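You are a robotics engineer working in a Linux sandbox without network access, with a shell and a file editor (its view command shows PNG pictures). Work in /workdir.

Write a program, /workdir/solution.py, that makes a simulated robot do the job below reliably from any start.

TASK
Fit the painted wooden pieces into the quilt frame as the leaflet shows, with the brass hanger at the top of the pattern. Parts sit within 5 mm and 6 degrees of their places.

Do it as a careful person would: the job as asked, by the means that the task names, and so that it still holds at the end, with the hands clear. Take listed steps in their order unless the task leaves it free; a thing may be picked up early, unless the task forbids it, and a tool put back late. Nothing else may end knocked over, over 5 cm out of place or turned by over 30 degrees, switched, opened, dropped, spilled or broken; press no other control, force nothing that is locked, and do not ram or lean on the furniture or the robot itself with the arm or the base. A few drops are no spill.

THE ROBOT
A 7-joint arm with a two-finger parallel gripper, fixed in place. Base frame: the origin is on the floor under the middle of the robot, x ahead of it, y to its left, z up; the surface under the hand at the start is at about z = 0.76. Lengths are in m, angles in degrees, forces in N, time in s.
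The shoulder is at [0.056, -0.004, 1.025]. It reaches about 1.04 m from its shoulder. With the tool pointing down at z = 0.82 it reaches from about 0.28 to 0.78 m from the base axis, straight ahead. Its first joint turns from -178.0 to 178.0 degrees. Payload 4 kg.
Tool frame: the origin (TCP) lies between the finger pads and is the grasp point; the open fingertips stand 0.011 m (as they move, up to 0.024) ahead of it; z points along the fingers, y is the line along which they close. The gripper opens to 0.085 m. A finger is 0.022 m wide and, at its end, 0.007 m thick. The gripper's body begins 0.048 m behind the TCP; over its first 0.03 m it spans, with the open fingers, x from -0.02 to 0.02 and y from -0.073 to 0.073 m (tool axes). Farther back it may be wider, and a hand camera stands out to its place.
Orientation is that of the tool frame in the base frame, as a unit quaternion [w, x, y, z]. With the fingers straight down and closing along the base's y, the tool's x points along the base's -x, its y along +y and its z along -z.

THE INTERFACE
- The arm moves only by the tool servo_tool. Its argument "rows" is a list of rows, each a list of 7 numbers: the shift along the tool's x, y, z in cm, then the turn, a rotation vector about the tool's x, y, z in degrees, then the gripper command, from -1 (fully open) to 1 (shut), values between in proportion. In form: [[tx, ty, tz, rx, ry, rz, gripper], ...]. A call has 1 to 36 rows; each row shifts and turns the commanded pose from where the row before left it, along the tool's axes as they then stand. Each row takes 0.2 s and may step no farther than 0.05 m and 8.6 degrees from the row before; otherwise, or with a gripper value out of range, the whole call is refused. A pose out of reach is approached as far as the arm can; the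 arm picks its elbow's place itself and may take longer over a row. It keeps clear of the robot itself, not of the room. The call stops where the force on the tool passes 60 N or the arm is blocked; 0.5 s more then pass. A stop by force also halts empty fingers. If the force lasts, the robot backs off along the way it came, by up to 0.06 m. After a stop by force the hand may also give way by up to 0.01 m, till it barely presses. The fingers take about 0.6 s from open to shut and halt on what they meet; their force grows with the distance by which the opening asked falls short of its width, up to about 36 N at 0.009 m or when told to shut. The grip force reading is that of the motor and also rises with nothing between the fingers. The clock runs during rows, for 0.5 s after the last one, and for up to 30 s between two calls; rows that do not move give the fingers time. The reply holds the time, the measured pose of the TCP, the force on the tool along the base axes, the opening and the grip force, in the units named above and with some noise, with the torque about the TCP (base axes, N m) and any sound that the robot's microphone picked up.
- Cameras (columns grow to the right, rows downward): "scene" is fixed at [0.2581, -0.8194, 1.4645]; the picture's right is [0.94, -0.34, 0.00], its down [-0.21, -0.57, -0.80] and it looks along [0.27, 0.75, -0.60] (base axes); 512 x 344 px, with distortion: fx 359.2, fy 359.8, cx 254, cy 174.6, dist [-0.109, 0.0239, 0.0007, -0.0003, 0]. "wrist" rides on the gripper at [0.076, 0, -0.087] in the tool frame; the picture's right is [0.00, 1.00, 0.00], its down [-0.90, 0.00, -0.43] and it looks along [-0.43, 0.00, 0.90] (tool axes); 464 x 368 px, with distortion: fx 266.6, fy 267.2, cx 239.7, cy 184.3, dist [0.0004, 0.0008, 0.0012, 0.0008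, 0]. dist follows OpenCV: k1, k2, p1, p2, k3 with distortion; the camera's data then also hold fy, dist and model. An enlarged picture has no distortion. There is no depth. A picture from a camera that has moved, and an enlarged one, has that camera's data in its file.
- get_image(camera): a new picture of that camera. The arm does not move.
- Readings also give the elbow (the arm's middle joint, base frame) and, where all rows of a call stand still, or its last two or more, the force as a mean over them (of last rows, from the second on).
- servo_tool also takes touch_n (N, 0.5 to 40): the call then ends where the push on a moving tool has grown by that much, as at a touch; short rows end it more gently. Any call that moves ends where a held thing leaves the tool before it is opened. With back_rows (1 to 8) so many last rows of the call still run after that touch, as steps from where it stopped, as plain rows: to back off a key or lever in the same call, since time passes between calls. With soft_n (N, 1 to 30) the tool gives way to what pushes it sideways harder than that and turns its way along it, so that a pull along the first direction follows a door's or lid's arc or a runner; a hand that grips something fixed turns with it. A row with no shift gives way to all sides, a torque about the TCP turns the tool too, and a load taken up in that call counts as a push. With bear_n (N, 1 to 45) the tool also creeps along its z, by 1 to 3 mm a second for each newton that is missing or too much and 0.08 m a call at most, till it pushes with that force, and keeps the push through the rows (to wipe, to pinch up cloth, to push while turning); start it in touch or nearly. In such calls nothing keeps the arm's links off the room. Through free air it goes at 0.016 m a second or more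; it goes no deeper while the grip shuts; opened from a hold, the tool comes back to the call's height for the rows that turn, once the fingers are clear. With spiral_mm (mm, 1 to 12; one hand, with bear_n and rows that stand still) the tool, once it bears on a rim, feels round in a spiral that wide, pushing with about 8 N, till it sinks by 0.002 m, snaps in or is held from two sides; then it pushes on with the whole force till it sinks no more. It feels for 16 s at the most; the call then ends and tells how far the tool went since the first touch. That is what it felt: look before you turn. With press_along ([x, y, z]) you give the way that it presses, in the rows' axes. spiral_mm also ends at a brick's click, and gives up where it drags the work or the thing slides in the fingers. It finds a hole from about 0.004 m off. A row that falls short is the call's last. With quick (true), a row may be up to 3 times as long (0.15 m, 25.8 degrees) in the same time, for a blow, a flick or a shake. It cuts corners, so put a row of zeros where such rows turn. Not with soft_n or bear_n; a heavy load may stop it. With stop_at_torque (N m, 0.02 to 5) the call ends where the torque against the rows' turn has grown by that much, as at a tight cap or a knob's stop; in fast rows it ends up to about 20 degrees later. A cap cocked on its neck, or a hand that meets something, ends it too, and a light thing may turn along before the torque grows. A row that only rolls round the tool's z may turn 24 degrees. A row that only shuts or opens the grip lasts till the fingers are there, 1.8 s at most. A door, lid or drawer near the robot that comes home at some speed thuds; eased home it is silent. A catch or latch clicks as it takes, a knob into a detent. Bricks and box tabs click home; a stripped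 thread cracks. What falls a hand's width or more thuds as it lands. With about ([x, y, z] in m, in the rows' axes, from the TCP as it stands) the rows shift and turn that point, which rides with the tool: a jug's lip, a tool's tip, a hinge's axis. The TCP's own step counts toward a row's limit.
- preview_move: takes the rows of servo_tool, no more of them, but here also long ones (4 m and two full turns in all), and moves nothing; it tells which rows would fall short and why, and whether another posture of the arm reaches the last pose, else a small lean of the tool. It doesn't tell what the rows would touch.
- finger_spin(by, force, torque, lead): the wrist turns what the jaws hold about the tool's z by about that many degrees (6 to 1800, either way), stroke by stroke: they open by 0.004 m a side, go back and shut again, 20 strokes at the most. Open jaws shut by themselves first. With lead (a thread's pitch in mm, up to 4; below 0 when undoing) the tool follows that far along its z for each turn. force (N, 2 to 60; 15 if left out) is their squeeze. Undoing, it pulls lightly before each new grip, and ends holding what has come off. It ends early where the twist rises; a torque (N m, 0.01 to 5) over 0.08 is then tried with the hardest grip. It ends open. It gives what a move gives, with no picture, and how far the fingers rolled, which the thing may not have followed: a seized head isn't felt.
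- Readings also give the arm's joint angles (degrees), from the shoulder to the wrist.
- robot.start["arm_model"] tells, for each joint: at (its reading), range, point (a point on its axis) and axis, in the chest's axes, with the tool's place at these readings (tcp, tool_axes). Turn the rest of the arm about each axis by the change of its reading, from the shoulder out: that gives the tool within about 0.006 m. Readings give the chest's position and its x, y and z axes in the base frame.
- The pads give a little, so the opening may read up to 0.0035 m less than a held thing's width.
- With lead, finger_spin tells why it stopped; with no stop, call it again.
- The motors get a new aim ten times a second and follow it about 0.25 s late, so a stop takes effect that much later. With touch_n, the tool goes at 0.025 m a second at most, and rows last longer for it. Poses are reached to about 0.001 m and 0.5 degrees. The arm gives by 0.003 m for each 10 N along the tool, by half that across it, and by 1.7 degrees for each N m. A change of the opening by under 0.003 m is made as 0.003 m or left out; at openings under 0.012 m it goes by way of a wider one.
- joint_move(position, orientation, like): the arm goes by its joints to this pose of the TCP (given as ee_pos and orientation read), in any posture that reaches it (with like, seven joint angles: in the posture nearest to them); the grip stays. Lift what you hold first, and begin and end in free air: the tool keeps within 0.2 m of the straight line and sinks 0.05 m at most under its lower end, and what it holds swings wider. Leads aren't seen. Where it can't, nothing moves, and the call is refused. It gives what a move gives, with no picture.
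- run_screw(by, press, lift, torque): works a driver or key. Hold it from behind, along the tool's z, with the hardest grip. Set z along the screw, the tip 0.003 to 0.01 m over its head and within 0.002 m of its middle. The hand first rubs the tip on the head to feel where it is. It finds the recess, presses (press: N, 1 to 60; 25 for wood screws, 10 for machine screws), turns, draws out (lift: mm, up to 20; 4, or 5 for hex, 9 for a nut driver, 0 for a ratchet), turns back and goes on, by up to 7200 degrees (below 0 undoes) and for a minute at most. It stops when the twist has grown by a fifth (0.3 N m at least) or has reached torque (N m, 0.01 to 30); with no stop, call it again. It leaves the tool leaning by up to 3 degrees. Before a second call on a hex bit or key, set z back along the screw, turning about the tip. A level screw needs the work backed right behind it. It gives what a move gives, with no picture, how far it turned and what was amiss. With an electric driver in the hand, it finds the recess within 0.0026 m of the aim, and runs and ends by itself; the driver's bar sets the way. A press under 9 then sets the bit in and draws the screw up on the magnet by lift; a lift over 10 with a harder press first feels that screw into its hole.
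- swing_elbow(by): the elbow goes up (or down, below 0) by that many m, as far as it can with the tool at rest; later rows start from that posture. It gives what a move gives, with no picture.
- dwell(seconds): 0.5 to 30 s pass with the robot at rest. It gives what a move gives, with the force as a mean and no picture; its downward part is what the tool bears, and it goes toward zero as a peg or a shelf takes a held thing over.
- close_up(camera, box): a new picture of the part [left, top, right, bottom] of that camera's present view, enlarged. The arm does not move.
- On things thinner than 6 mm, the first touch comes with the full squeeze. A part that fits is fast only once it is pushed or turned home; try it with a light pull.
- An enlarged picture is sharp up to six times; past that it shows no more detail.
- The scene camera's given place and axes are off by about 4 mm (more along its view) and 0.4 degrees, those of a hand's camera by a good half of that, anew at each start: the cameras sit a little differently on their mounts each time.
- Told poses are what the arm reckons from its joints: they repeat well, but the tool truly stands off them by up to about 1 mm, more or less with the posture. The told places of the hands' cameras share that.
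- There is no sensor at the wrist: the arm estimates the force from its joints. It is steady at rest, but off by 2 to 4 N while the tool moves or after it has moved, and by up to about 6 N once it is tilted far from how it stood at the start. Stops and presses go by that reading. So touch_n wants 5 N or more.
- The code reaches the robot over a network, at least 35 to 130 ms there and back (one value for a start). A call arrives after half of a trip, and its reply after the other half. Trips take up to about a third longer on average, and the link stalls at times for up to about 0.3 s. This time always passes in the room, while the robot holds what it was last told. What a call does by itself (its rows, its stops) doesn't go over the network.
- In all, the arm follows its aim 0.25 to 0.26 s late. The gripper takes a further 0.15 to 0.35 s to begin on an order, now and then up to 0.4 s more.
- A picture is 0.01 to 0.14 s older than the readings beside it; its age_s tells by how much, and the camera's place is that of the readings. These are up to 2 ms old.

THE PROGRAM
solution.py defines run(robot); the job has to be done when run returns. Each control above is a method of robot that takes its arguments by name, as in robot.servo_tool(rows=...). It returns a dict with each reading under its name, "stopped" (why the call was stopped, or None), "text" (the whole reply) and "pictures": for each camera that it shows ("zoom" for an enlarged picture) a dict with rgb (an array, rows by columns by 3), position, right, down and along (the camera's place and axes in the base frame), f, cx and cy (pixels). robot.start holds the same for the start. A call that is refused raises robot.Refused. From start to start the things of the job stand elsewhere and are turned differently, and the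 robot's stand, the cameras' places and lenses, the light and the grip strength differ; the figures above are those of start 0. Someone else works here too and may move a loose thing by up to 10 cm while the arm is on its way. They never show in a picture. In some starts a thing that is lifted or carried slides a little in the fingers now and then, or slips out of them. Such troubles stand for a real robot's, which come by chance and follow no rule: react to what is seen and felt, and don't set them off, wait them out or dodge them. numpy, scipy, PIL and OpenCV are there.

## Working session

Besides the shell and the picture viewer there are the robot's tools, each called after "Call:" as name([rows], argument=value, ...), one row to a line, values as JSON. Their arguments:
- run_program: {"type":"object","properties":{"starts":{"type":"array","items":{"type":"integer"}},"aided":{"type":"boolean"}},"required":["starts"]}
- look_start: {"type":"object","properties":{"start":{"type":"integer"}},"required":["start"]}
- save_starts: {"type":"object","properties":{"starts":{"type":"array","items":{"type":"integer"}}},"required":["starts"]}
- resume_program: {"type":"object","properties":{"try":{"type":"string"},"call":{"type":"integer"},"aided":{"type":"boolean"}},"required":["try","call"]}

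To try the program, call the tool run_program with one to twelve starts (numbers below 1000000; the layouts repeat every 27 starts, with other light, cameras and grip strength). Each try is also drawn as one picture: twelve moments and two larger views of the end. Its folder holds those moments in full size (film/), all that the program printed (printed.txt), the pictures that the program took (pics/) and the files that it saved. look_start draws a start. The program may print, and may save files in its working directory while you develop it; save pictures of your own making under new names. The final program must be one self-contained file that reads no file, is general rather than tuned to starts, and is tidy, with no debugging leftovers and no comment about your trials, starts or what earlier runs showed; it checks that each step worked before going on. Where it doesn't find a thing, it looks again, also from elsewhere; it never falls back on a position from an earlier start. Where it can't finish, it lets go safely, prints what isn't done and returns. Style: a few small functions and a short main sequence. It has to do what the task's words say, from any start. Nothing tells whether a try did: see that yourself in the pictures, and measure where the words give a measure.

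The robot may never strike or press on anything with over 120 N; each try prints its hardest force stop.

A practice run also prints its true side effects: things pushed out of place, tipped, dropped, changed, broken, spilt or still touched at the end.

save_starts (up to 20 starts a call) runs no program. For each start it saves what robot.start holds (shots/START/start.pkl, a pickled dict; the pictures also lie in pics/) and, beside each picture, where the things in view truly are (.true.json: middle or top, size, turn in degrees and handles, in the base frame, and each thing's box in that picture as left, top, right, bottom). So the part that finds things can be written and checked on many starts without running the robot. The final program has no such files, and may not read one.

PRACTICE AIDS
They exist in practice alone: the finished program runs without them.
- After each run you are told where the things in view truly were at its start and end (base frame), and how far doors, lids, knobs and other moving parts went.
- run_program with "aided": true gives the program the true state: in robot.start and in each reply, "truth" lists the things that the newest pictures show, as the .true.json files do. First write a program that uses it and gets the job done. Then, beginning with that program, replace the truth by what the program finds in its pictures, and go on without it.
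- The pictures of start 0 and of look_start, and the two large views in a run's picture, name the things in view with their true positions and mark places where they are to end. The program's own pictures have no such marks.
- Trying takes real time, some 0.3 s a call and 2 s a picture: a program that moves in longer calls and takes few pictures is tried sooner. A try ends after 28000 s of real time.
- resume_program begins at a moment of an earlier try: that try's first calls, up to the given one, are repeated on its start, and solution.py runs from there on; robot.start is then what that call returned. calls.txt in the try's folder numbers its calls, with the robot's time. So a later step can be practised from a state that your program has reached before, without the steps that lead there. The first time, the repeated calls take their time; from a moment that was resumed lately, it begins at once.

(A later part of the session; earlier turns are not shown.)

```bash
cd /workdir && cat src/1_model.py src/2_vision.py
```

```text
"""Fit the painted wooden pieces into the quilt frame, step by step as the leaflet shows.

Board, frame and pieces are boxes whose edges are fitted to pictures from the hand's camera.
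A piece that lies on its side, askew or far off is first laid flat on the board. From there it
goes into the frame one end first and is slid outward against its neighbour.
"""
import itertools
from collections import namedtuple

import cv2
import numpy as np
from scipy.spatial.transform import Rotation

# ---------------------------------------------------------------- geometry

UP = np.array([0.0, 0.0, 1.0])
DOWN = np.diag([1.0, -1.0, -1.0])
SIGNS = np.array(list(itertools.product((-1, 1), repeat=3)), float)
Box = namedtuple("Box", "pose half")


def turn(axis, degrees):
    """Rotation about a unit vector, or about the axis named 'x', 'y' or 'z'."""
    axis = np.eye(3)["xyz".index(axis)] if isinstance(axis, str) else np.asarray(axis, float)
    return rotation_from(axis * np.radians(degrees))


def rotation_from(vector):
    return cv2.Rodrigues(np.asarray(vector, float))[0]


def rotation_vector(rotation):
    return Rotation.from_matrix(rotation).as_rotvec()


def swing(first, second):
    """Rotation vector of the shortest turn from one unit vector to another."""
    axis = np.cross(first, second)
    return unit(axis) * np.arctan2(np.linalg.norm(axis), first @ second)


def unit(vector):
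    return vector / (np.linalg.norm(vector) + 1e-12)


def heading(vector):
    return np.degrees(np.arctan2(vector[1], vector[0]))


def wrap(degrees):
    return (degrees + 180) % 360 - 180


def pose(position=(0, 0, 0), rotation=np.eye(3)):
    result = np.eye(4)
    result[:3, :3], result[:3, 3] = rotation, position
    return result


def inverse(p):
    return pose(-p[:3, :3].T @ p[:3, 3], p[:3, :3].T)


def shifted(p, shift):
    return pose(p[:3, 3] + shift, p[:3, :3])


def backed(p, length):
    return shifted(p, -length * p[:3, 2])


def turned_about(point, rotation):
    return pose(point - rotation @ point, rotation)


def apply(p, points):
    return np.asarray(points, float) @ p[:3, :3].T + p[:3, 3]


def distance(first, second):
    """Metres and degrees between two poses."""
    change = inverse(first) @ second
    return np.linalg.norm(change[:3, 3]), np.degrees(np.linalg.norm(rotation_vector(change[:3, :3])))


def corners(box):
    return apply(box.pose, SIGNS * box.half)


def underside(box):
    return box.pose[2, 3] - abs(box.pose[2, :3]) @ box.half


def heights(points, boxes):
    """The highest top among the boxes, taken as level, that lie over or under each point."""
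    result = np.full(np.shape(points)[:-1], -np.inf)
    for box in boxes:
        flat = abs(box.pose[2, :3]) < abs(box.pose[2, :3]).max()
        local = (points - box.pose[:3, 3])[..., :2] @ box.pose[:2, :3]
        over = (abs(local) <= box.half)[..., flat].all(-1)
        result = np.where(over, np.maximum(result, corners(box)[:, 2].max()), result)
    return result


def span(base, xs, ys, zs):
    """The box that covers these ranges of the axes of the pose `base`."""
    ranges = np.array([xs, ys, zs], float)
    return Box(base @ pose(ranges.mean(1)), abs(ranges[:, 1] - ranges[:, 0]) / 2)


def moved(p, boxes):
    return [Box(p @ box.pose, box.half) for box in boxes]


def gaps(first, second, far=0.04):
    """Clearance, up to `far`, between each box of one list and each of another; below 0 in overlap."""
    (pa, ha), (pb, hb) = (map(np.array, zip(*boxes)) for boxes in (first, second))
    apart = pa[:, None, :3, 3] - pb[None, :, :3, 3]
    outside = np.maximum(abs(np.einsum("abi,bij->abj", apart, pb[:, :3, :3])) - hb, 0)
    a, b = np.nonzero(np.linalg.norm(outside, axis=-1) < np.linalg.norm(ha, axis=1)[:, None] + far)
    ra, rb = pa[a, :3, :3], pb[b, :3, :3]
    crossed = np.cross(ra.swapaxes(1, 2)[:, :, None], rb.swapaxes(1, 2)[:, None]).reshape(-1, 9, 3)
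    length = np.linalg.norm(crossed, axis=-1, keepdims=True)
    crossed = np.where(length > 1e-3, crossed / (length + 1e-12), UP)
    axes = np.concatenate([ra.swapaxes(1, 2), rb.swapaxes(1, 2), crossed], 1)
    free = abs(axes @ apart[a, b, :, None]) - abs(axes @ ra) @ ha[a, :, None] - abs(axes @ rb) @ hb[b, :, None]
    result = np.full(apart.shape[:2], far)
    result[a, b] = np.minimum(free.max((1, 2)), far)
    return result


# ---------------------------------------------------------------- the job and the hand

CELL, PLAY, CHAMFER = 0.026, 0.0003, 0.0012
DESK_Z, BOARD_Z, FLOOR_Z, RIM_Z = 0.760, 0.772, 0.789, 0.795
BOARD_HALF = np.array([0.15, 0.385, 0.006])
FRAME_HALF, TRAY_HALF = 0.111, 0.0912
PAD_HALF, WIDEST = 0.011, 0.085

# The leaflet's steps: colour, length in cells, height, middle in cells (toward the hanger,
# to the left) and the side of the frame that the piece is laid against.
TOP, LEFT, BOTTOM, RIGHT, MIDDLE = (1, 0), (0, 1), (-1, 0), (0, -1), (0, 0)
LEAFLET = [
    ("long brown strip", "brown", 7, 0.014, (0, 3), LEFT),
    ("short brown strip", "brown", 6, 0.014, (-3, -0.5), BOTTOM),
    ("long cream strip", "cream", 6, 0.014, (0.5, -3), RIGHT),
    ("short cream strip", "cream", 5, 0.014, (3, 0), TOP),
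    ("long blue strip", "blue", 5, 0.021, (0, 2), LEFT),
    ("short blue strip", "blue", 4, 0.021, (-2, -0.5), BOTTOM),
    ("long orange strip", "orange", 4, 0.021, (0.5, -2), RIGHT),
    ("short orange strip", "orange", 3, 0.021, (2, 0), TOP),
    ("long teal strip", "teal", 3, 0.031, (0, 1), LEFT),
    ("short teal strip", "teal", 2, 0.031, (-1, -0.5), BOTTOM),
    ("long yellow strip", "yellow", 2, 0.031, (0.5, -1), RIGHT),
    ("short yellow strip", "yellow", 1, 0.031, (1, 0), TOP),
    ("red center block", "red", 1, 0.040, (0, 0), MIDDLE),
]


class Piece:
    """A wooden piece: x runs along it, and z is its height as it lies in the frame."""

    def __init__(self, name, colour, cells, height, middle, side):
        self.name, self.colour = name, colour
        self.half = np.array([cells * CELL - PLAY, CELL - PLAY, height]) / 2
        self.outward = np.array([*side, 0.0])
        middle = np.array([*middle, 0]) * CELL
        ring = 3 - round(middle @ self.outward / CELL)
        snug = TRAY_HALF - (2 * ring + 1) * self.half[1] - middle @ self.outward
        self.place = pose(middle + snug * self.outward + UP * height / 2, turn("z", heading(side) - 90))
        self.pose, self.seated = None, False
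        self.matches, self.failed_grips = [], []

    @property
    def box(self):
        return Box(self.pose, self.half)

    def symmetries(self):
        """The turns that leave the upright piece as it is."""
        step = 90 if self.half[0] == self.half[1] else 180
        return [pose(rotation=turn("z", a) @ turn("x", b)) for a in range(0, 360, step) for b in (0, 180)]


def frame_boxes(frame):
    """Base and rails; the frame's pose is the middle of its floor, with x toward the hanger."""
    out, rail, up = (-FRAME_HALF, FRAME_HALF), (TRAY_HALF, FRAME_HALF), (0, RIM_Z - FLOOR_Z)
    rails = [span(frame @ pose(rotation=turn("z", a)), rail, out, up) for a in (0, 90, 180, 270)]
    return [span(frame, out, out, (BOARD_Z - FLOOR_Z, 0))] + rails


def tip_ahead(opening):
    """How far the fingertips stand ahead of the TCP: they swing on 57 mm links."""
    return 0.0242 - 0.057 + np.sqrt(0.057 ** 2 - (opening / 2 - 0.0055) ** 2)


def hand_boxes(opening):
    """The hand's bulk in tool axes: the fingers' parts in pairs from the pads on, then body, camera and wrist."""
    tip, y, fixed = tip_ahead(opening), opening / 2, np.eye(4)
    spread = np.degrees(np.arcsin((y - 0.0055) / 0.057))
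    inner, outer = pose((0, 0.0132, -0.0775), turn("x", -spread)), pose((0, 0.0306, -0.0835), turn("x", 40 - spread))
    finger = [span(fixed, (-PAD_HALF, PAD_HALF), (y, y + 0.0075), (tip - 0.040, tip)),
              span(fixed, (-0.008, 0.008), (y, y + 0.0135), (tip - 0.040, tip - 0.004)),
              span(fixed, (-0.014, 0.014), (y, y + 0.031), (tip - 0.058, tip - 0.038)),
              span(inner, (-0.020, 0.020), (-0.007, 0.007), (0, 0.063)),
              span(outer, (-0.014, 0.014), (0.018, 0.043), (-0.011, 0.050))]
    body = [((-0.020, 0.020), (-0.044, 0.044), (-0.095, -0.060)),
            ((-0.039, 0.039), (-0.026, 0.026), (-0.130, -0.075)),
            ((-0.028, 0.028), (-0.040, 0.040), (-0.130, -0.075)),
            ((-0.066, 0.000), (-0.020, 0.020), (-0.135, -0.080)),
            ((0.060, 0.105), (-0.020, 0.020), (-0.135, -0.078)),
            ((0.000, 0.090), (-0.050, 0.050), (-0.200, -0.130)),
            ((-0.048, 0.048), (-0.048, 0.048), (-0.360, -0.130))]
    pairs = [Box(side @ box.pose, box.half) for box in finger for side in (fixed, np.diag([-1, -1, 1, 1]))]
    return pairs + [span(fixed, *ranges) for ranges in body]


# ---------------------------------------------------------------- pictures

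# Hue in degrees and saturation of each paint, as the ranges in which it is fully believed.
PAINT = {"brown": ((12, 27), (0.30, 0.58)), "cream": ((-60, 300), (0.0, 0.26)),
         "blue": ((215, 232), (0.40, 0.95)), "orange": ((17, 36), (0.52, 1.0)),
         "teal": ((168, 194), (0.42, 1.0)), "yellow": ((40, 61), (0.45, 1.0)),
         "red": ((-8, 10), (0.50, 1.0))}
THIN = 4.5
Edges = namedtuple("Edges", "points along face1 face2 widths chamfer weight line")


def window(values, low, high, soft):
    return np.clip(1 + np.minimum(values - low, high - values) / soft, 0, 1)


def sample(image, pixels):
    flat = np.ascontiguousarray(pixels, np.float32).reshape(-1, 2)
    rows = np.resize(flat, (len(flat) // 1024 + 1, 1024, 2))
    values = cv2.remap(image, rows, None, cv2.INTER_LINEAR)
    return values.reshape(-1, *image.shape[2:])[:len(flat)].reshape(pixels.shape[:-1] + image.shape[2:])


class View:
    """A picture with its camera, its edge strengths and the part that the hand leaves free."""

    def __init__(self, picture, hand=(), mount=None, balance=np.ones(3)):
        self.rgb, self.balance = picture["rgb"], balance
        axes = np.array([picture["right"], picture["down"], picture["along"]]).T
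        self.told = pose(picture["position"], Rotation.from_matrix(axes).as_matrix())
        self.camera = self.told if mount is None else self.told @ mount
        self.focal = np.array([picture["f"], picture.get("fy", picture["f"])])
        self.middle = np.array([picture["cx"], picture["cy"]])
        self.dist = picture.get("dist", np.zeros(5))
        lab = cv2.cvtColor(cv2.GaussianBlur(self.rgb.astype(np.float32) / 255, (0, 0), 0.6), cv2.COLOR_RGB2Lab)
        gx, gy = (cv2.Scharr(lab, -1, *d, scale=1 / 32) for d in ((1, 0), (0, 1)))
        self.tensor = np.dstack([(gx * gx).sum(2), (gx * gy).sum(2), (gy * gy).sum(2)])
        self.free = np.zeros(self.rgb.shape[:2], np.float32)
        self.free[3:-3, 3:-3] = 1
        for box in hand:
            outline = cv2.convexHull(self.project(corners(box)).round().astype(np.int32))
            cv2.fillConvexPoly(self.free, outline, 0)
        if hand:
            self.free[-16:] = 0
        self.free = cv2.erode(self.free, np.ones((7, 7)))
        self.paints = {}

    def project(self, points):
        local = (points - self.camera[:3, 3]) @ self.camera[:3, :3]
        x, y = np.moveaxis(local[..., :2] / np.maximum(local[..., 2:], 0.005), -1, 0)
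        k1, k2, p1, p2, k3 = self.dist
        r2 = np.minimum(x * x + y * y, 1.5)
        gain = 1 + r2 * (k1 + r2 * (k2 + r2 * k3)) + 2 * (p1 * np.clip(y, -2, 2) + p2 * np.clip(x, -2, 2))
        return np.stack([x * gain + p2 * r2, y * gain + p1 * r2], -1) * self.focal + self.middle

    def sees(self, points):
        return sample(self.free, self.project(points))

    def paint(self, colour):
        """Three maps: whether a pixel may be of this paint, how strongly so, and edges along such pixels."""
        if colour not in self.paints:
            rgb = cv2.GaussianBlur(self.rgb.astype(np.float32) / 255, (0, 0), 0.8)
            hue, sat, value = cv2.split(cv2.cvtColor((rgb / self.balance).astype(np.float32), cv2.COLOR_RGB2HSV))
            hues, sats = PAINT[colour]
            glare = window(rgb.max(2), 0.99, 1, 0.05)
            may = window((hue + 60) % 360 - 60, hues[0], hues[1] + 6 * glare, 7)
            may *= window(sat, sats[0] - 0.12 * glare, sats[1], 0.14)
            may *= window(value, 0.12, 0.62 if colour == "brown" else 2, 0.15)
            strength = {"brown": np.clip(2.2 * (0.85 - value), 0, 1), "cream": np.clip(2 * value - 0.9, 0, 1),
                        "orange": 2 * sat * value - 0.3}.get(colour, 1)
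            edge = cv2.dilate(self.tensor[..., 0] + self.tensor[..., 2], np.ones((3, 3)))
            outline = edge / (edge + 9) * cv2.dilate(may, np.ones((5, 5)))
            self.paints[colour] = np.dstack([may, may * strength, outline]).astype(np.float32)
        return self.paints[colour]


def hidden(points, eye, boxes):
    """Which points lie behind one of the boxes, seen from the eye."""
    result = np.zeros(points.shape[:-1], bool)
    for box in boxes:
        start = (eye - box.pose[:3, 3]) @ box.pose[:3, :3]
        rays = (points - eye) @ box.pose[:3, :3] + 1e-12
        a, b = (-box.half - start) / rays, (box.half - start) / rays
        enter, leave = np.minimum(a, b).max(-1), np.maximum(a, b).min(-1)
        result |= (enter < leave - 0.002) & (enter < 0.99) & (leave > 0)
    return result


def box_edges(half, chamfer=CHAMFER, spacing=0.012):
    rows = []
    for line, (a, sb, sc) in enumerate(itertools.product(range(3), (-1, 1), (-1, 1))):
        along, face1, face2 = np.roll(np.eye(3), -a, 0) * [[1], [sb], [sc]]
        count, widths = max(4, int(2 * half[a] / spacing)), 2 * abs(np.array([face2, face1])) @ half
        for t in np.linspace(-1, 1, count) * (1 - 1.2 / count):
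            point = (t * along + face1 + face2) * half
            rows.append((point, along, face1, face2, widths, chamfer, (4 / count) ** 0.4, line))
    return Edges(*map(np.array, zip(*rows)))


def frame_edges():
    """Rim and foot of the frame's outer and inner walls."""
    rows = []
    for side in range(4):
        out, along, _ = turn("z", 90 * side).T
        rim, foot = UP * (RIM_Z - FLOOR_Z), UP * (BOARD_Z - FLOOR_Z)
        for t in np.linspace(-0.95, 0.95, 30):
            outer, inner = (out + t * along) * FRAME_HALF, (out + t * along) * TRAY_HALF
            rows += [(outer + rim, along, UP, out, (1, 1), 0.001, 1, 3 * side),
                     (outer + foot, along, -UP, out, (1, RIM_Z - BOARD_Z), 0, 1, 3 * side),
                     (inner + rim, along, UP, -out, (1, 1), 0.001, 1, 3 * side + 1),
                     (inner, along, -UP, -out, (1, 1), 0, 1, 3 * side + 2)]
    return Edges(*map(np.array, zip(*rows)))


def match_edges(view, edges, poses, reach, colour=None, blockers=(), crease=0.4):
    """Search the picture for each visible edge point of a model, at each of several poses.

    Gives per point: the pose and point it belongs to, its place, its pixel shift per metre
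    across the edge, the offset found in pixels, how clear the edge is, and its weight."""
    eye, axes = view.camera[:3, 3], view.camera[:3, :3]
    rotations = poses[:, :3, :3].swapaxes(1, 2)
    to_eye = np.einsum("hij,hj->hi", rotations, eye - poses[:, :3, 3])[:, None] - edges.points
    facing1, facing2 = (to_eye * edges.face1).sum(-1), (to_eye * edges.face2).sum(-1)
    front1, front2 = facing1 > 0, facing2 > 0
    on_face1 = np.where(front1 & front2, 0.5, front1 == (facing1 + facing2 < 0))[..., None]
    points = edges.points - edges.chamfer[:, None] * (on_face1 * edges.face2 + (1 - on_face1) * edges.face1)
    points = points @ rotations + poses[:, None, :3, 3]
    weight = np.where(front1 & front2, crease, 1.0 * (front1 | front2)) * edges.weight
    h, n = np.nonzero(weight)
    keep = (view.sees(points[h, n]) > 0.99) & ~hidden(points[h, n], eye, blockers)
    h, n = h[keep], n[keep]
    points, outline = points[h, n], front1[h, n] != front2[h, n]

    pixels = view.project(points)
    local = (points - eye) @ axes
    tangent = view.project(points + 0.001 * np.einsum("ni,nij->nj", edges.along[n], rotations[h])) - pixels
    length = np.linalg.norm(tangent, axis=1, keepdims=True) + 1e-9
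    tangent /= length
    normal = tangent[:, ::-1] * [1, -1]
    slope = np.c_[normal, -(normal * local[:, :2]).sum(1) / local[:, 2]] @ axes.T * view.focal[0] / local[:, 2:]
    away = np.einsum("ni,nij->nj", (edges.face1 + edges.face2)[n], rotations[h])
    flip = np.where((slope * away).sum(1, keepdims=True) < 0, -1, 1)
    normal, slope = normal * flip, slope * flip

    # The two edges of a face that is seen nearly edge-on merge into one, anywhere between them.
    widths = edges.widths[n] * abs(np.einsum("nki,nij,nj->nk", np.stack([edges.face2, edges.face1], 1)[n],
                                             rotations[h], slope))
    narrow = np.where(np.c_[front1[h, n], front2[h, n]], widths, np.inf).min(1)
    slack = np.where(narrow < THIN, narrow / 2, 0)
    weight = weight[h, n] * (outline | (narrow >= THIN))

    steps = np.arange(-reach - 2, reach + 3)
    spots = pixels[:, None] + (steps - slack[:, None])[..., None] * normal[:, None]
    tensor = sum(sample(view.tensor, spots + t * tangent[:, None]) for t in (-1.5, 1.5)) / 2
    across = (tensor * np.c_[normal[:, 0] ** 2, 2 * normal.prod(1), normal[:, 1] ** 2][:, None]).sum(-1)
    strength = np.sqrt(abs(across)) - 0.6 * np.sqrt(abs(tensor[..., 0] + tensor[..., 2] - across))
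    before, at, after = strength[:, :-2], strength[:, 1:-1], strength[:, 2:]
    clear = np.maximum(at, 0) ** 2 / (at ** 2 + 2.0 ** 2) * ((at >= before) & (at >= after))
    if colour:
        inside, outside = (sample(view.paint(colour), spots[:, 1:-1] + (t[:, None] * normal)[:, None])
                           for t in (-2 - slack, 2.5 + slack))
        leaves = np.clip(0.6 + 2 * (inside[..., 1] - outside[..., 1]), 0.5, 1)
        clear *= (0.2 + 0.8 * inside[..., 0]) * np.where(outline[:, None], leaves, outside[..., 0])
    best = np.argmax(clear * np.exp(-0.5 * (steps[1:-1] / (reach + slack[:, None])) ** 2), 1)
    before, at, after, clear = (x[np.arange(len(best)), best] for x in (before, at, after, clear))
    offset = steps[best + 1] + np.clip(0.5 * (after - before) / (2 * at - before - after + 1e-6), -0.5, 0.5)
    offset -= 0.7 * np.clip(offset, -slack, slack)
    upright = np.minimum(1, length[:, 0] * local[:, 2] / (0.0005 * view.focal[0]))
    return h, n, points, slope, offset, clear, weight * upright


def fit(views, edges, poses, freedom, reaches, axes=np.eye(3), blur=0.8, **matching):
    """Slide each pose onto the edges in the views. `freedom` is how far it may shift (m) and
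    turn (rad) in the given axes. Gives the poses and their scores, from 0 to 1."""
    start, poses = np.array(poses), np.array(poses)
    count, basis = len(poses), np.kron(np.eye(2), axes)
    prior = basis @ (np.eye(6) / np.broadcast_to(freedom, (count, 6))[:, None] ** 2) @ basis.T
    for step, reach in enumerate(reaches):
        found = [match_edges(view, edges, poses, reach, **matching) for view in views]
        h, n, points, slope, offset, clear, weight = map(np.concatenate, zip(*found))
        if step == len(reaches) - 1:
            break
        rows = np.c_[slope, np.cross(points - poses[h, :3, 3], slope)]
        moved = np.c_[poses[:, :3, 3] - start[:, :3, 3],
                      rotation_vector(poses[:, :3, :3] @ start[:, :3, :3].swapaxes(1, 2))]
        change = np.zeros((count, 6))
        for scale in (reach, 0.3 * reach):
            w = weight * clear / (1 + ((offset - (rows * change[h]).sum(1)) / scale) ** 2) / scale
            terms = (rows * w[:, None])[:, :, None] * np.c_[rows, offset][:, None]
            sums = np.stack([np.bincount(h, t, count) for t in terms.reshape(-1, 42).T], 1).reshape(count, 6, 7)
            change = np.linalg.solve(sums[..., :6] + prior, sums[..., 6:] - prior @ moved[..., None])[..., 0]
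        poses[:, :3, 3] += change[:, :3]
        poses[:, :3, :3] = Rotation.from_rotvec(change[:, 3:]).as_matrix() @ poses[:, :3, :3]
    slots, support = h * 12 + edges.line[n], weight * clear * np.exp(-0.5 * (offset / blur) ** 2)
    seen, met = (np.bincount(slots, w, count * 12).reshape(count, 12) for w in (weight, support))
    missing = ((seen - met / 0.3) / (seen + 1.5)).max(1).clip(0, 1)
    return poses, met.sum(1) / (seen.sum(1) + 4) * (1 - 0.5 * missing)
```

```bash
cd /workdir && cat src/3_find.py src/4_scene.py src/5_arm.py
```

```text
# ---------------------------------------------------------------- finding things

FLAT = (0.03, 0.03, 1e-5, 1e-5, 1e-5, 0.5)
FREE = (0.03, 0.03, 0.01, 0.3, 0.3, 0.5)
FACES_UP = (np.eye(3), turn("x", 90), turn("y", 90))
BOARD_GREY = np.array([0.98, 1.01, 1.01])
LEAFLET_HALF = np.array([0.163, 0.21, 0.002])
LEAFLET_STAND = pose([0.273, 0.118, 0.1205], turn("y", -54))


def ground_grid(base, xs, ys, step, z):
    x, y = np.meshgrid(np.arange(*xs, step), np.arange(*ys, step), indexing="ij")
    points = apply(base, np.dstack([x, y, 0 * x]))
    points[..., 2] = z
    return points


def best_matches(picture, step, template, reach, angles, count):
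    """Cells and angles at which template(x, y), a map of weights, fits a plan view best."""
    x, y = np.meshgrid(*[np.arange(-int(reach / step), int(reach / step) + 1) * step] * 2, indexing="ij")
    scores = []
    for a in np.radians(angles):
        weights = template(x * np.cos(a) + y * np.sin(a), y * np.cos(a) - x * np.sin(a))
        scores.append(cv2.filter2D(picture, -1, weights.astype(np.float32), borderType=cv2.BORDER_CONSTANT))
    best, angle, matches = np.max(scores, 0), np.argmax(scores, 0), []
    for _ in range(count):
        cell = np.unravel_index(best.argmax(), best.shape)
        matches.append((best[cell], cell, angles[angle[cell]]))
        way = turn("z", matches[-1][2])[1::-1, 0] * reach / step / 2
        ends = (tuple(map(int, cell[::-1] + t * way)) for t in (-1, 1))
        cv2.line(best, *ends, -1e9, int(0.03 / step))
    return matches


def wood_map(views, points):
    """Plan view: 1 on wood, -1 on grey and 0 where nothing was seen."""
    total, seen = 0, 1e-3
    for view in views:
        red, _, blue = np.moveaxis(sample(view.rgb, view.project(points)) / view.balance, -1, 0)
        total += view.sees(points) * np.clip(((red - blue) / (red + blue + 10) - 0.17) / 0.07, -1, 1)
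        seen += view.sees(points)
    return (total / seen).astype(np.float32)


def spot_board(view):
    """Rough pose of the board: grey on wood, with the frame on its left half and x to the back."""
    def template(x, y):
        on = (abs(x) < BOARD_HALF[0]) & (abs(y) < BOARD_HALF[1])
        around = (abs(x) < BOARD_HALF[0] + 0.04) & (abs(y) < BOARD_HALF[1] + 0.04)
        frame = (abs(x) < FRAME_HALF) & (abs(y - BOARD_HALF[1] / 2 + 0.02) < FRAME_HALF)
        return np.where(on, 2 * frame - 1, 1.5 * around)

    points = ground_grid(np.eye(4), (-0.2, 1.2), (-1.1, 1.1), 0.005, BOARD_Z)
    wood = wood_map([view], points)
    patches = cv2.morphologyEx(np.uint8(wood > 0), cv2.MORPH_OPEN, np.ones((3, 3)))
    outline = max(cv2.findContours(patches, cv2.RETR_EXTERNAL, cv2.CHAIN_APPROX_SIMPLE)[0], key=cv2.contourArea)
    wood *= cv2.fillConvexPoly(np.zeros_like(wood), cv2.convexHull(outline), 1)
    (_, cell, angle), = best_matches(wood, 0.005, template, 0.47, np.arange(-100, 101, 2), 1)
    return pose(points[cell], turn("z", angle))


def fit_board(views, board):
    edges = box_edges(BOARD_HALF, 0)
    edges = Edges(*(x[edges.points[:, 2] > 0.005] for x in edges))
    top = pose(-UP * BOARD_HALF[2])
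    starts = [board @ pose((x, y, 0)) @ top for x in (-0.012, 0, 0.012) for y in (-0.012, 0, 0.012)]
    poses, scores = fit(views, edges, starts, FLAT, (12, 8, 5, 3, 2, 2))
    return poses[scores.argmax()] @ inverse(top)


def white_balance(views, board):
    """The camera's colour cast, from the grey of the board."""
    points = ground_grid(board, (-0.13, 0.13), (-0.36, 0.03), 0.006, BOARD_Z)
    colours = np.vstack([sample(view.rgb, view.project(points))[view.sees(points) > 0.99] for view in views])
    colours = (colours + 1.0) / (colours + 1.0).mean(1, keepdims=True)
    return np.median(colours[np.ptp(colours, axis=1) < 0.45], 0) / BOARD_GREY


def fit_leaflet(views, board):
    starts = [board @ pose((x, y, 0)) @ LEAFLET_STAND for x in (-0.012, 0, 0.012) for y in (-0.015, 0, 0.015)]
    poses, scores = fit(views, box_edges(LEAFLET_HALF, 0), starts, FLAT, (10, 6, 4, 3, 2), crease=0)
    return poses[scores.argmax()]


def spot_frame(views, board):
    """The frame, a wooden square on the board, turned so that x points to its hanger."""
    def template(x, y):
        size = np.maximum(abs(x), abs(y))
        return np.select([size < TRAY_HALF, size < FRAME_HALF, size < FRAME_HALF + 0.02], [0.2, 1, -1])

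    points = ground_grid(board, (-0.16, 0.16), (-0.4, 0.4), 0.004, RIM_Z)
    (_, cell, angle), = best_matches(wood_map(views, points), 0.004, template, 0.19, np.arange(0, 90, 3), 1)
    frame = pose([*points[cell][:2], FLOOR_Z], board[:3, :3] @ turn("z", angle))
    starts = [frame @ pose((x, y, 0)) for x in (-0.008, 0, 0.008) for y in (-0.008, 0, 0.008)]
    poses, scores = fit(views, frame_edges(), starts, FLAT, (8, 5, 3, 2, 2), crease=0)
    return facing_hanger(views, poses[scores.argmax()]), scores.max()


def calibrate(views, frame):
    """Where the hand's camera truly sits, from views of the frame taken from far and near and all around."""
    edges, found = frame_edges(), np.zeros(11)
    prior = np.diag(1 / np.array([1, 1, 1] + [0.002] * 3 + [0.005] * 3 + [0.5, 0.5]) ** 2)
    for reach in (8, 6, 4, 3, 2, 2, 2):
        mount = pose(found[3:6], Rotation.from_rotvec(found[6:9]).as_matrix())
        fitted = pose(frame[:3, 3] + [*found[:2], 0], turn("z", np.degrees(found[2])) @ frame[:3, :3])
        normal, wish = prior.copy(), -prior @ found
        for view in views:
            view.camera = view.told @ mount
            eye, axes = view.camera[:3, 3], view.camera[:3, :3]
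            _, n, points, slope, offset, clear, weight = match_edges(view, edges, fitted[None], reach, crease=0)
            blur = np.eye(2)[np.minimum(edges.line[n] % 3, 1)]
            rows = np.c_[slope[:, :2], np.cross(points - fitted[:3, 3], slope)[:, 2],
                         -slope @ axes, -np.cross(points - eye, slope) @ axes, blur]
            offset = offset - blur @ found[9:]
            w = weight * clear / (1 + (offset / (0.3 * reach)) ** 2)
            normal += rows.T @ (rows * w[:, None])
            wish += rows.T @ (w * offset)
        found += np.linalg.solve(normal, wish)
    return mount


def brass_beyond(views, frame):
    """How much of a brass loop shows outside the rail that the frame's x points to."""
    points = ground_grid(frame, (FRAME_HALF + 0.003, FRAME_HALF + 0.036), (-0.026, 0.026), 0.001, FLOOR_Z - 0.008)
    brass, seen = 0, 1
    for view in views:
        rgb = (sample(view.rgb, view.project(points)) / view.balance / 255).astype(np.float32)
        hue, sat, _ = cv2.split(cv2.cvtColor(rgb, cv2.COLOR_RGB2HSV))
        brass += (view.sees(points) * window(hue, 35, 60, 4) * window(sat, 0.35, 1, 0.1)).sum()
        seen += view.sees(points).sum()
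    return brass / seen


def facing_hanger(views, frame):
    turned = [frame @ pose(rotation=turn("z", a)) for a in (0, 90, 180, 270)]
    return max(turned, key=lambda f: brass_beyond(views, f))


def spot_piece(views, piece, points, fixtures, step=0.003, count=5):
    """Places in a plan view, with headings, where the piece's paint or its outline stands out."""
    def band(x, y, near, far):
        outside = np.maximum(abs(x) - piece.half[0], abs(y) - piece.half[1])
        inside = (outside > near) & (outside < far)
        return inside / inside.sum()

    seen = [view.sees(points) for view in views]
    plan = sum(s[..., None] * sample(view.paint(piece.colour), view.project(points)) for s, view in zip(seen, views))
    for box in fixtures:
        plan[(abs(apply(inverse(box.pose), points)) < box.half).all(-1)] = 0
    _, paint, outline = np.moveaxis(plan / (sum(seen)[..., None] + 0.01), -1, 0).copy()
    reach, angles = piece.half[0] + 0.025, np.arange(0, 180, 7.5)
    matches = best_matches(paint, step, lambda x, y: band(x, y, -1, 0) - band(x, y, 0.003, 0.014), reach, angles, count)
    matches += best_matches(outline, step, lambda x, y: band(x, y, -0.004, 0.004) - band(x, y, 0.008, 0.016) / 2
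                            - band(x, y, -1, -0.007) / 2, reach, angles, count)
    spots = []
    for score, cell, angle in matches:
        if score > 0.06 and all(np.linalg.norm(points[cell] - other) > 0.008 for other, _ in spots):
            spots.append((points[cell], heading(points[1, 0] - points[0, 0]) + angle))
    return spots


def resting(half, position, rotation, support):
    return pose([*position[:2], support + abs(rotation[2]) @ half], rotation)


def levelled(rotation):
    """The nearest rotation with a face down, and how many degrees away it is."""
    axis = abs(rotation[2]).argmax()
    normal = rotation[:, axis] * np.sign(rotation[2, axis])
    tilt = swing(normal, UP)
    return rotation_from(tilt) @ rotation, np.degrees(np.linalg.norm(tilt))


def settled(piece, position, yaw, face, solids):
    """The lowest pose that the piece can take over the solids at this place, however it leans."""
    leans = itertools.product((0, -4, 4, -8, 8, -14, 14, -22, 22, -32, 32), (0, -15, 15, -33, 33))
    rotations = Rotation.from_euler("ZYX", [(yaw, *lean) for lean in leans], degrees=True).as_matrix() @ face
    marks = np.array(list(itertools.product(np.linspace(-1, 1, 13), (-1, 0, 1), (-1, 0, 1)))) * piece.half
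    offsets = marks @ rotations.swapaxes(1, 2)
    middles = (heights(position + offsets, solids) - offsets[..., 2]).max(1)
    return pose([*position[:2], middles.min()], rotations[middles.argmin()])


def guesses(piece, position, yaw, scene, thorough=False):
    """Ways in which the piece may lie about a place: on any face, leaning, or on top of other things."""
    stubby, pitch = piece.half[0] < 0.03, np.degrees(0.007 / max(piece.half[0], 0.02))
    leans = [(0, 0), (0, -30), (0, 30), (-pitch, 0), (pitch, 0)]
    if thorough:
        leans = list(itertools.product((0, -pitch, pitch), (0, -15, 15, -33, 33)))
    yaws, faces = yaw + (np.arange(0, 180, 22.5) if stubby else np.array([-3, 3])), FACES_UP[:3 if stubby else 2]
    solids, support = scene.ground() + scene.quilt() + [p.box for p in scene.loose(piece)], scene.support(position)
    starts = [resting(piece.half, position, turn("z", a) @ turn("y", b) @ turn("x", c) @ face,
                      max(support - 0.006 * bool(b or c), DESK_Z)) for a in yaws for b, c in leans for face in faces]
    return starts + [settled(piece, position, a, face, solids) for a in yaws for face in faces]


def steadiness(piece, poses, solids):
    """Whether the piece could rest in each of these poses: in no solid, and on two if it leans."""
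    nearest = np.sort(gaps([Box(p, piece.half) for p in poses], solids), axis=1)
    leans = np.array([levelled(p[:3, :3])[1] > 0.5 for p in poses])
    propped = 0.5 + 0.42 * window(nearest[:, 1], -1, 0.002, 0.004)
    return window(nearest[:, 0], -0.002, 0.002, 0.008) * np.where(leans, propped, 1)


def fit_piece(views, piece, starts, scene):
    """The best pose near the starts in which the piece can rest, and its score."""
    edges, solids = box_edges(piece.half), scene.solids(piece)
    poses, scores = fit(views, edges, starts, FREE, (9, 6, 4, 3, 2), colour=piece.colour)
    poses = [starts[0], *poses[np.argsort(-scores)[:8]]]
    flat = [resting(piece.half, p[:3, 3], levelled(p[:3, :3])[0], scene.support(p[:3, 3])) for p in poses]
    near = [b for b, gap in zip(solids, gaps([Box(p, piece.half) for p in poses], solids).min(0)) if gap < 0.03]
    poses, scores = fit(views, edges, flat + poses, [FLAT] * len(flat) + [FREE] * len(poses),
                        (4, 3, 2, 2, 2), colour=piece.colour, blockers=near)
    scores *= steadiness(piece, poses, solids)
    return poses[scores.argmax()], scores.max()


def refit_piece(views, piece, scene):
    """Fit the piece about its last known pose, however it may have come to lie there."""
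    middle = piece.pose[:3, 3]
    length = piece.pose[:3, 0] if abs(piece.pose[2, 0]) < 0.7 else piece.pose[:3, 1]
    starts = guesses(piece, middle, heading(length), scene, thorough=True)
    return fit_piece(views, piece, [piece.pose] + starts, scene)


def search_piece(views, piece, scene, area):
    """Poses at which the piece may lie in an area, a grid of points 3 mm apart; the best first."""
    found, levels = [], cv2.GaussianBlur(scene.support(area), (0, 0), 3) + min(2 * piece.half[2], 0.02)
    for position, yaw in spot_piece(views, piece, np.dstack([area[..., :2], levels]), scene.fixtures()):
        seeing = [view for view in views if view.sees(position[None])[0] > 0.5]
        if seeing and gaps([Box(pose(position), np.zeros(3))], scene.fixtures()).min() > 0:
            found.append(fit_piece(seeing, piece, guesses(piece, position, yaw, scene), scene))
    return sorted(found, key=lambda f: -f[1])


def painted(views, piece, blockers):
    """The share of the upright piece's top that shows its paint."""
    grid = itertools.product(np.linspace(-0.85, 0.85, 15), (-0.6, 0, 0.6), [1])
    points, paint, seen = apply(piece.pose, np.array(list(grid)) * piece.half), 0, 1
    for view in views:
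        visible = view.sees(points) * ~hidden(points, view.camera[:3, 3], blockers)
        paint += visible @ sample(view.paint(piece.colour)[..., 0], view.project(points))
        seen += visible.sum()
    return paint / seen


def fit_frame(views, scene, load=()):
    """The frame's pose near its last known one, and its score."""
    starts = [scene.frame @ pose((x, y, 0)) for x in (0, -0.003, 0.003) for y in (0, -0.003, 0.003)]
    blockers = grown([p.box for p in scene.pieces if p.seated] + list(load), 0.003)
    poses, scores = fit(views, frame_edges(), starts, np.array(FLAT) / 15, (5, 3, 2, 2, 2), crease=0, blockers=blockers)
    return poses[scores.argmax()], scores.max()


def fit_held(view, piece, tool, held, trust):
    """How the piece sits in the fingers. It counts as slid only if that fits `trust` times better."""
    pads = UP * tip_ahead(CELL)
    starts = [tool @ pose((x, 0, z)) @ turned_about(pads, turn("y", a)) @ held
              for x in (0, -0.006, 0.006) for z in (0, 0.002, 0.004) for a in (0, -8, 8)]
    firm, loose = (0.0002, 0.0003, 0.0001, 0.002, 0.002, 0.005), (0.003, 0.0003, 0.0005, 0.002, 0.05, 0.005)
    poses, scores = fit([view], box_edges(piece.half, spacing=0.005), starts[:1] + starts,
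                        [firm] + [loose] * len(starts), (8, 5, 3, 2, 2), axes=tool[:3, :3], colour=piece.colour,
                        blur=1.6)
    best = np.argmax(scores * np.r_[trust, np.ones(len(starts))])
    return inverse(tool) @ poses[best], scores[best]


# ---------------------------------------------------------------- the desk

# The things beside the board that the hand keeps clear of: their turn, and their ranges of
# x, y and z from the middle of the board's top.
DESK_THINGS = [
    (0, (0.165, 0.215), (-0.272, -0.118), (-0.012, 0.003)),    # coin sorter: foot,
    (0, (0.150, 0.180), (-0.202, -0.188), (-0.012, 0.008)),    # knob,
    (0, (0.178, 0.215), (-0.250, -0.140), (-0.012, 0.085)),    # tubes,
    (0, (0.205, 0.310), (-0.274, -0.116), (-0.012, 0.085)),    # body,
    (0, (0.167, 0.310), (-0.272, -0.118), (0.088, 0.170)),     # head,
    (0, (0.234, 0.260), (-0.292, -0.270), (0.032, 0.096)),     # crank
    (0, (0.237, 0.257), (-0.334, -0.270), (0.032, 0.054)),     # and its handle
    (0, (0.177, 0.390), (-0.700, -0.434), (-0.012, 0.094)),    # pile of papers
    (8, (0.089, 0.295), (-0.690, -0.417), (0.093, 0.103)),     # and the magazine on top
    (0, (0.123, 0.355), (0.450, 0.620), (-0.012, 0.003)),      # stapler: plate
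    (0, (0.270, 0.360), (0.470, 0.580), (-0.012, 0.050)),      # and arm
]


def grown(boxes, margin):
    return [Box(box.pose, box.half + margin) for box in boxes]


class Scene:
    """What is known of the desk: board, frame, pieces, leaflet and the things around them."""

    def __init__(self, board):
        self.board, self.frame, self.surveyed = board, None, False
        self.leaflet = board @ LEAFLET_STAND
        self.pieces = [Piece(*row) for row in LEAFLET]

    def ground(self):
        desk = span(np.eye(4), (-2, 2), (-2, 2), (0, DESK_Z))
        return [desk, Box(shifted(self.board, -UP * BOARD_HALF[2]), BOARD_HALF)]

    def fixtures(self):
        things = [span(self.board @ pose(rotation=turn("z", a)), *ranges) for a, *ranges in DESK_THINGS]
        return things + [Box(self.leaflet @ pose(-UP * 0.06), LEAFLET_HALF + UP * 0.06)]

    def quilt(self, without=None):
        if self.frame is None:
            return []
        return frame_boxes(self.frame) + [p.box for p in self.pieces if p.seated and p is not without]

    def loose(self, without=None):
        return [p for p in self.pieces if p.pose is not None and not p.seated and p is not without]

    def solids(self, without=None):
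        return self.ground() + self.fixtures() + self.quilt(without) + [p.box for p in self.loose(without)]

    def obstacles(self, without=None, margin=0.005, loose=True):
        """The solids, each grown by the room that the hand leaves it."""
        others = [p.box for p in self.loose(without) if loose]
        return (grown(self.ground(), 0.0015) + grown(self.fixtures(), margin)
                + grown(self.quilt(without), 0.0005) + grown(others, np.clip(margin / 2, 0.002, 0.004)))

    def support(self, points):
        """Height of the surface that something at each of these points would lie on."""
        return heights(points, self.ground() + self.quilt())

    def move_frame(self, frame):
        for piece in self.pieces:
            if piece.seated:
                piece.pose = frame @ piece.place
        self.frame = frame

    def wall(self, piece, point):
        """Height of what stands at a point of the frame when it is this piece's turn."""
        for other in self.pieces[:self.pieces.index(piece)]:
            if (abs(apply(inverse(other.place), point)) < other.half + 0.002)[:2].all():
                return 2 * other.half[2]
        return RIM_Z - FLOOR_Z if abs(point[:2]).max() > TRAY_HALF else 0

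    def side_wall(self, piece):
        """Height of the taller of the piece's neighbours at its sides."""
        return max(self.wall(piece, side) for side in apply(piece.place, [[0, -CELL, 0], [0, CELL, 0]]))


# ---------------------------------------------------------------- the arm

UPPER_ARM, FOREARM, WRIST_TO_TCP = 0.4208, 0.3143, 0.3095
LONGEST_REACH, EMPTY = 0.727, 0.008


class Trouble(Exception):
    """A step went otherwise than planned."""


def pointing(direction, lean=np.zeros(3)):
    """Fingers down with the camera toward a heading, then leant by a rotation vector."""
    return rotation_from(lean) @ turn("z", direction) @ DOWN


class Arm:
    """Moves the tool along straight lines, and keeps count of the pose that it was told to take."""

    def __init__(self, robot):
        self.robot, self.reply = robot, robot.start
        self.aim, self.grip, self.load = self.tool, -1.0, None
        self.mount, self.balance = None, np.ones(3)
        points = np.array(robot.start["arm_model"]["point"])
        self.shoulder = np.array(robot.start["chest position"]) + [*points[0, :2], points[1, 2]]

    @property
    def tool(self):
        w, x, y, z = self.reply["orientation"]
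        return pose(self.reply["ee_pos"], Rotation.from_quat([x, y, z, w]).as_matrix())

    @property
    def opening(self):
        return self.reply["gripper_width"]

    @property
    def burden(self):
        """The held piece, if any, as a list of boxes in tool axes."""
        return [Box(self.load[1], self.load[0].half)] if self.load else []

    @property
    def awry(self):
        """Whether the joints have strayed from the plain elbow-up posture."""
        angles = self.reply["joint angles"]
        return abs(angles[2]) > 45 or abs(angles[4]) > 110 or angles[5] < 5 or abs(angles[6]) > 165

    def call(self, control, **arguments):
        try:
            return getattr(self.robot, control)(**arguments)
        except self.robot.Refused as refusal:
            self.aim = self.tool
            raise Trouble(str(refusal)) from refusal

    def wrist(self, tool):
        return tool[:3, 3] - WRIST_TO_TCP * tool[:3, 2] - self.shoulder

    def attitude(self, tool):
        """The tool's lean, its heading, and that heading's twist away from the arm's own."""
        lean = swing(-UP, tool[:3, 2])
        outward = heading(self.wrist(tool))
        twist = wrap(heading(rotation_from(-lean) @ tool[:3, 0]) - outward)
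        return lean, outward + twist, twist

    def reaches(self, tool):
        """Whether the arm can take this pose with its elbow up and its wrist well within its ranges."""
        wrist, fingers = self.wrist(tool), tool[:3, 2]
        length = np.linalg.norm(wrist)
        if length > LONGEST_REACH or np.hypot(*wrist[:2]) < 0.25:
            return False
        out, up = wrist / length, unit(UP - wrist * wrist[2] / length ** 2)
        slant = np.arccos((length ** 2 + FOREARM ** 2 - UPPER_ARM ** 2) / (2 * length * FOREARM))
        forearm = np.cos(slant) * out - np.sin(slant) * up
        hinge = unit(np.cross(forearm, fingers))
        roll, bend, spin = np.degrees(np.arccos(np.clip(
            [hinge @ np.cross(up, out), forearm @ fingers, -hinge @ tool[:3, 1]], -1, 1)))
        return roll < 85 and 25 < bend < 112 and spin < 145 and abs(self.attitude(tool)[2]) < 145

    def drawn_in(self, tool):
        """The pose, moved toward the robot as far as the reach requires."""
        wrist = self.wrist(tool)
        excess = np.hypot(*wrist[:2]) - np.sqrt((LONGEST_REACH - 0.002) ** 2 - wrist[2] ** 2)
        return shifted(tool, -max(excess, 0) * unit(wrist * [1, 1, 0]))

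    def line(self, start, goal, step, turn_step=7.0):
        """Poses along a straight line; the hand never turns through the end of its last joint."""
        (lean0, heading0, _), (lean1, heading1, _) = self.attitude(start), self.attitude(goal)
        degrees = abs(heading1 - heading0) + np.degrees(np.linalg.norm(lean1 - lean0))
        count = int(max(distance(start, goal)[0] / step, degrees / turn_step)) + 1
        return [pose(start[:3, 3] * (1 - t) + goal[:3, 3] * t,
                     pointing(heading0 * (1 - t) + heading1 * t, lean0 * (1 - t) + lean1 * t))
                for t in np.arange(1, count + 1) / count]

    def follow(self, poses, **guard):
        """Run through the poses, one to a row. Gives the reason if the arm stopped short."""
        for first in range(0, len(poses), 36):
            rows = []
            for target in poses[first:first + 36]:
                change, self.aim = inverse(self.aim) @ target, target
                rows.append([*map(float, change[:3, 3] * 100),
                             *map(float, np.degrees(rotation_vector(change[:3, :3]))), self.grip])
            self.reply = self.call("servo_tool", rows=rows, **guard)
            metres, degrees = distance(self.tool, self.aim)
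            stopped = self.reply["stopped"] or (metres > 0.008 or degrees > 3) and "the arm fell short of its aim"
            self.aim = self.tool if stopped else self.aim
            if self.load and self.opening < EMPTY:
                piece, held = self.load
                piece.pose, self.load = self.tool @ held, None
                raise Trouble("it has slipped out of the fingers")
            if stopped:
                return stopped
        return None

    def move(self, goal, step=0.035):
        """Move through free air. What is left between aim and reading corrects the count of the aim."""
        stopped = self.follow(self.line(self.aim, goal, step) + [goal])
        if stopped:
            raise Trouble(stopped)
        error = inverse(self.aim) @ self.tool
        self.aim = self.aim @ pose(error[:3, 3] / 2, rotation_from(rotation_vector(error[:3, :3]) / 2))

    def feel(self, goal, force, step=0.003):
        """Move slowly; tells whether the tool met something on its way."""
        return bool(self.follow(self.line(self.aim, goal, step, 1.5), touch_n=force))

    def ease_off(self):
        """Stop pressing down."""
        self.follow([shifted(self.aim, UP * (self.tool[2, 3] + 0.0005 - self.aim[2, 3]))])

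    def raise_elbow(self):
        if abs(self.reply["joint angles"][2]) > 22:
            self.reply = self.call("swing_elbow", by=0.1)

    def open_to(self, opening):
        grip = float(np.clip(1 - 2 * opening / WIDEST, -1, 1))
        if abs(grip - self.grip) > 0.001:
            self.grip = grip
            self.follow([self.aim] * 3)

    def home(self):
        """A pose high over the near part of the desk."""
        outward = heading(self.wrist(self.tool))
        return pose([*(self.shoulder + turn("z", outward) @ [0.36, 0, 0])[:2], DESK_Z + 0.34], pointing(outward))

    def unwind(self):
        """Go home by the joints, into the plain elbow-up posture."""
        goal = self.home()
        x, y, z, w = map(float, Rotation.from_matrix(goal[:3, :3]).as_quat())
        self.reply = self.call("joint_move", position=goal[:3, 3].tolist(), orientation=[w, x, y, z],
                               like=[float(heading(goal[:3, 0])), 5, 0, 85, 0, 90, 0])
        self.aim = self.tool

    def view(self, masked=()):
        picture = self.call("get_image", camera="wrist")["pictures"]["wrist"]
        fingers = hand_boxes(self.opening)[:10]
        return View(picture, moved(self.tool, [*fingers, *masked]), self.mount, self.balance)
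```

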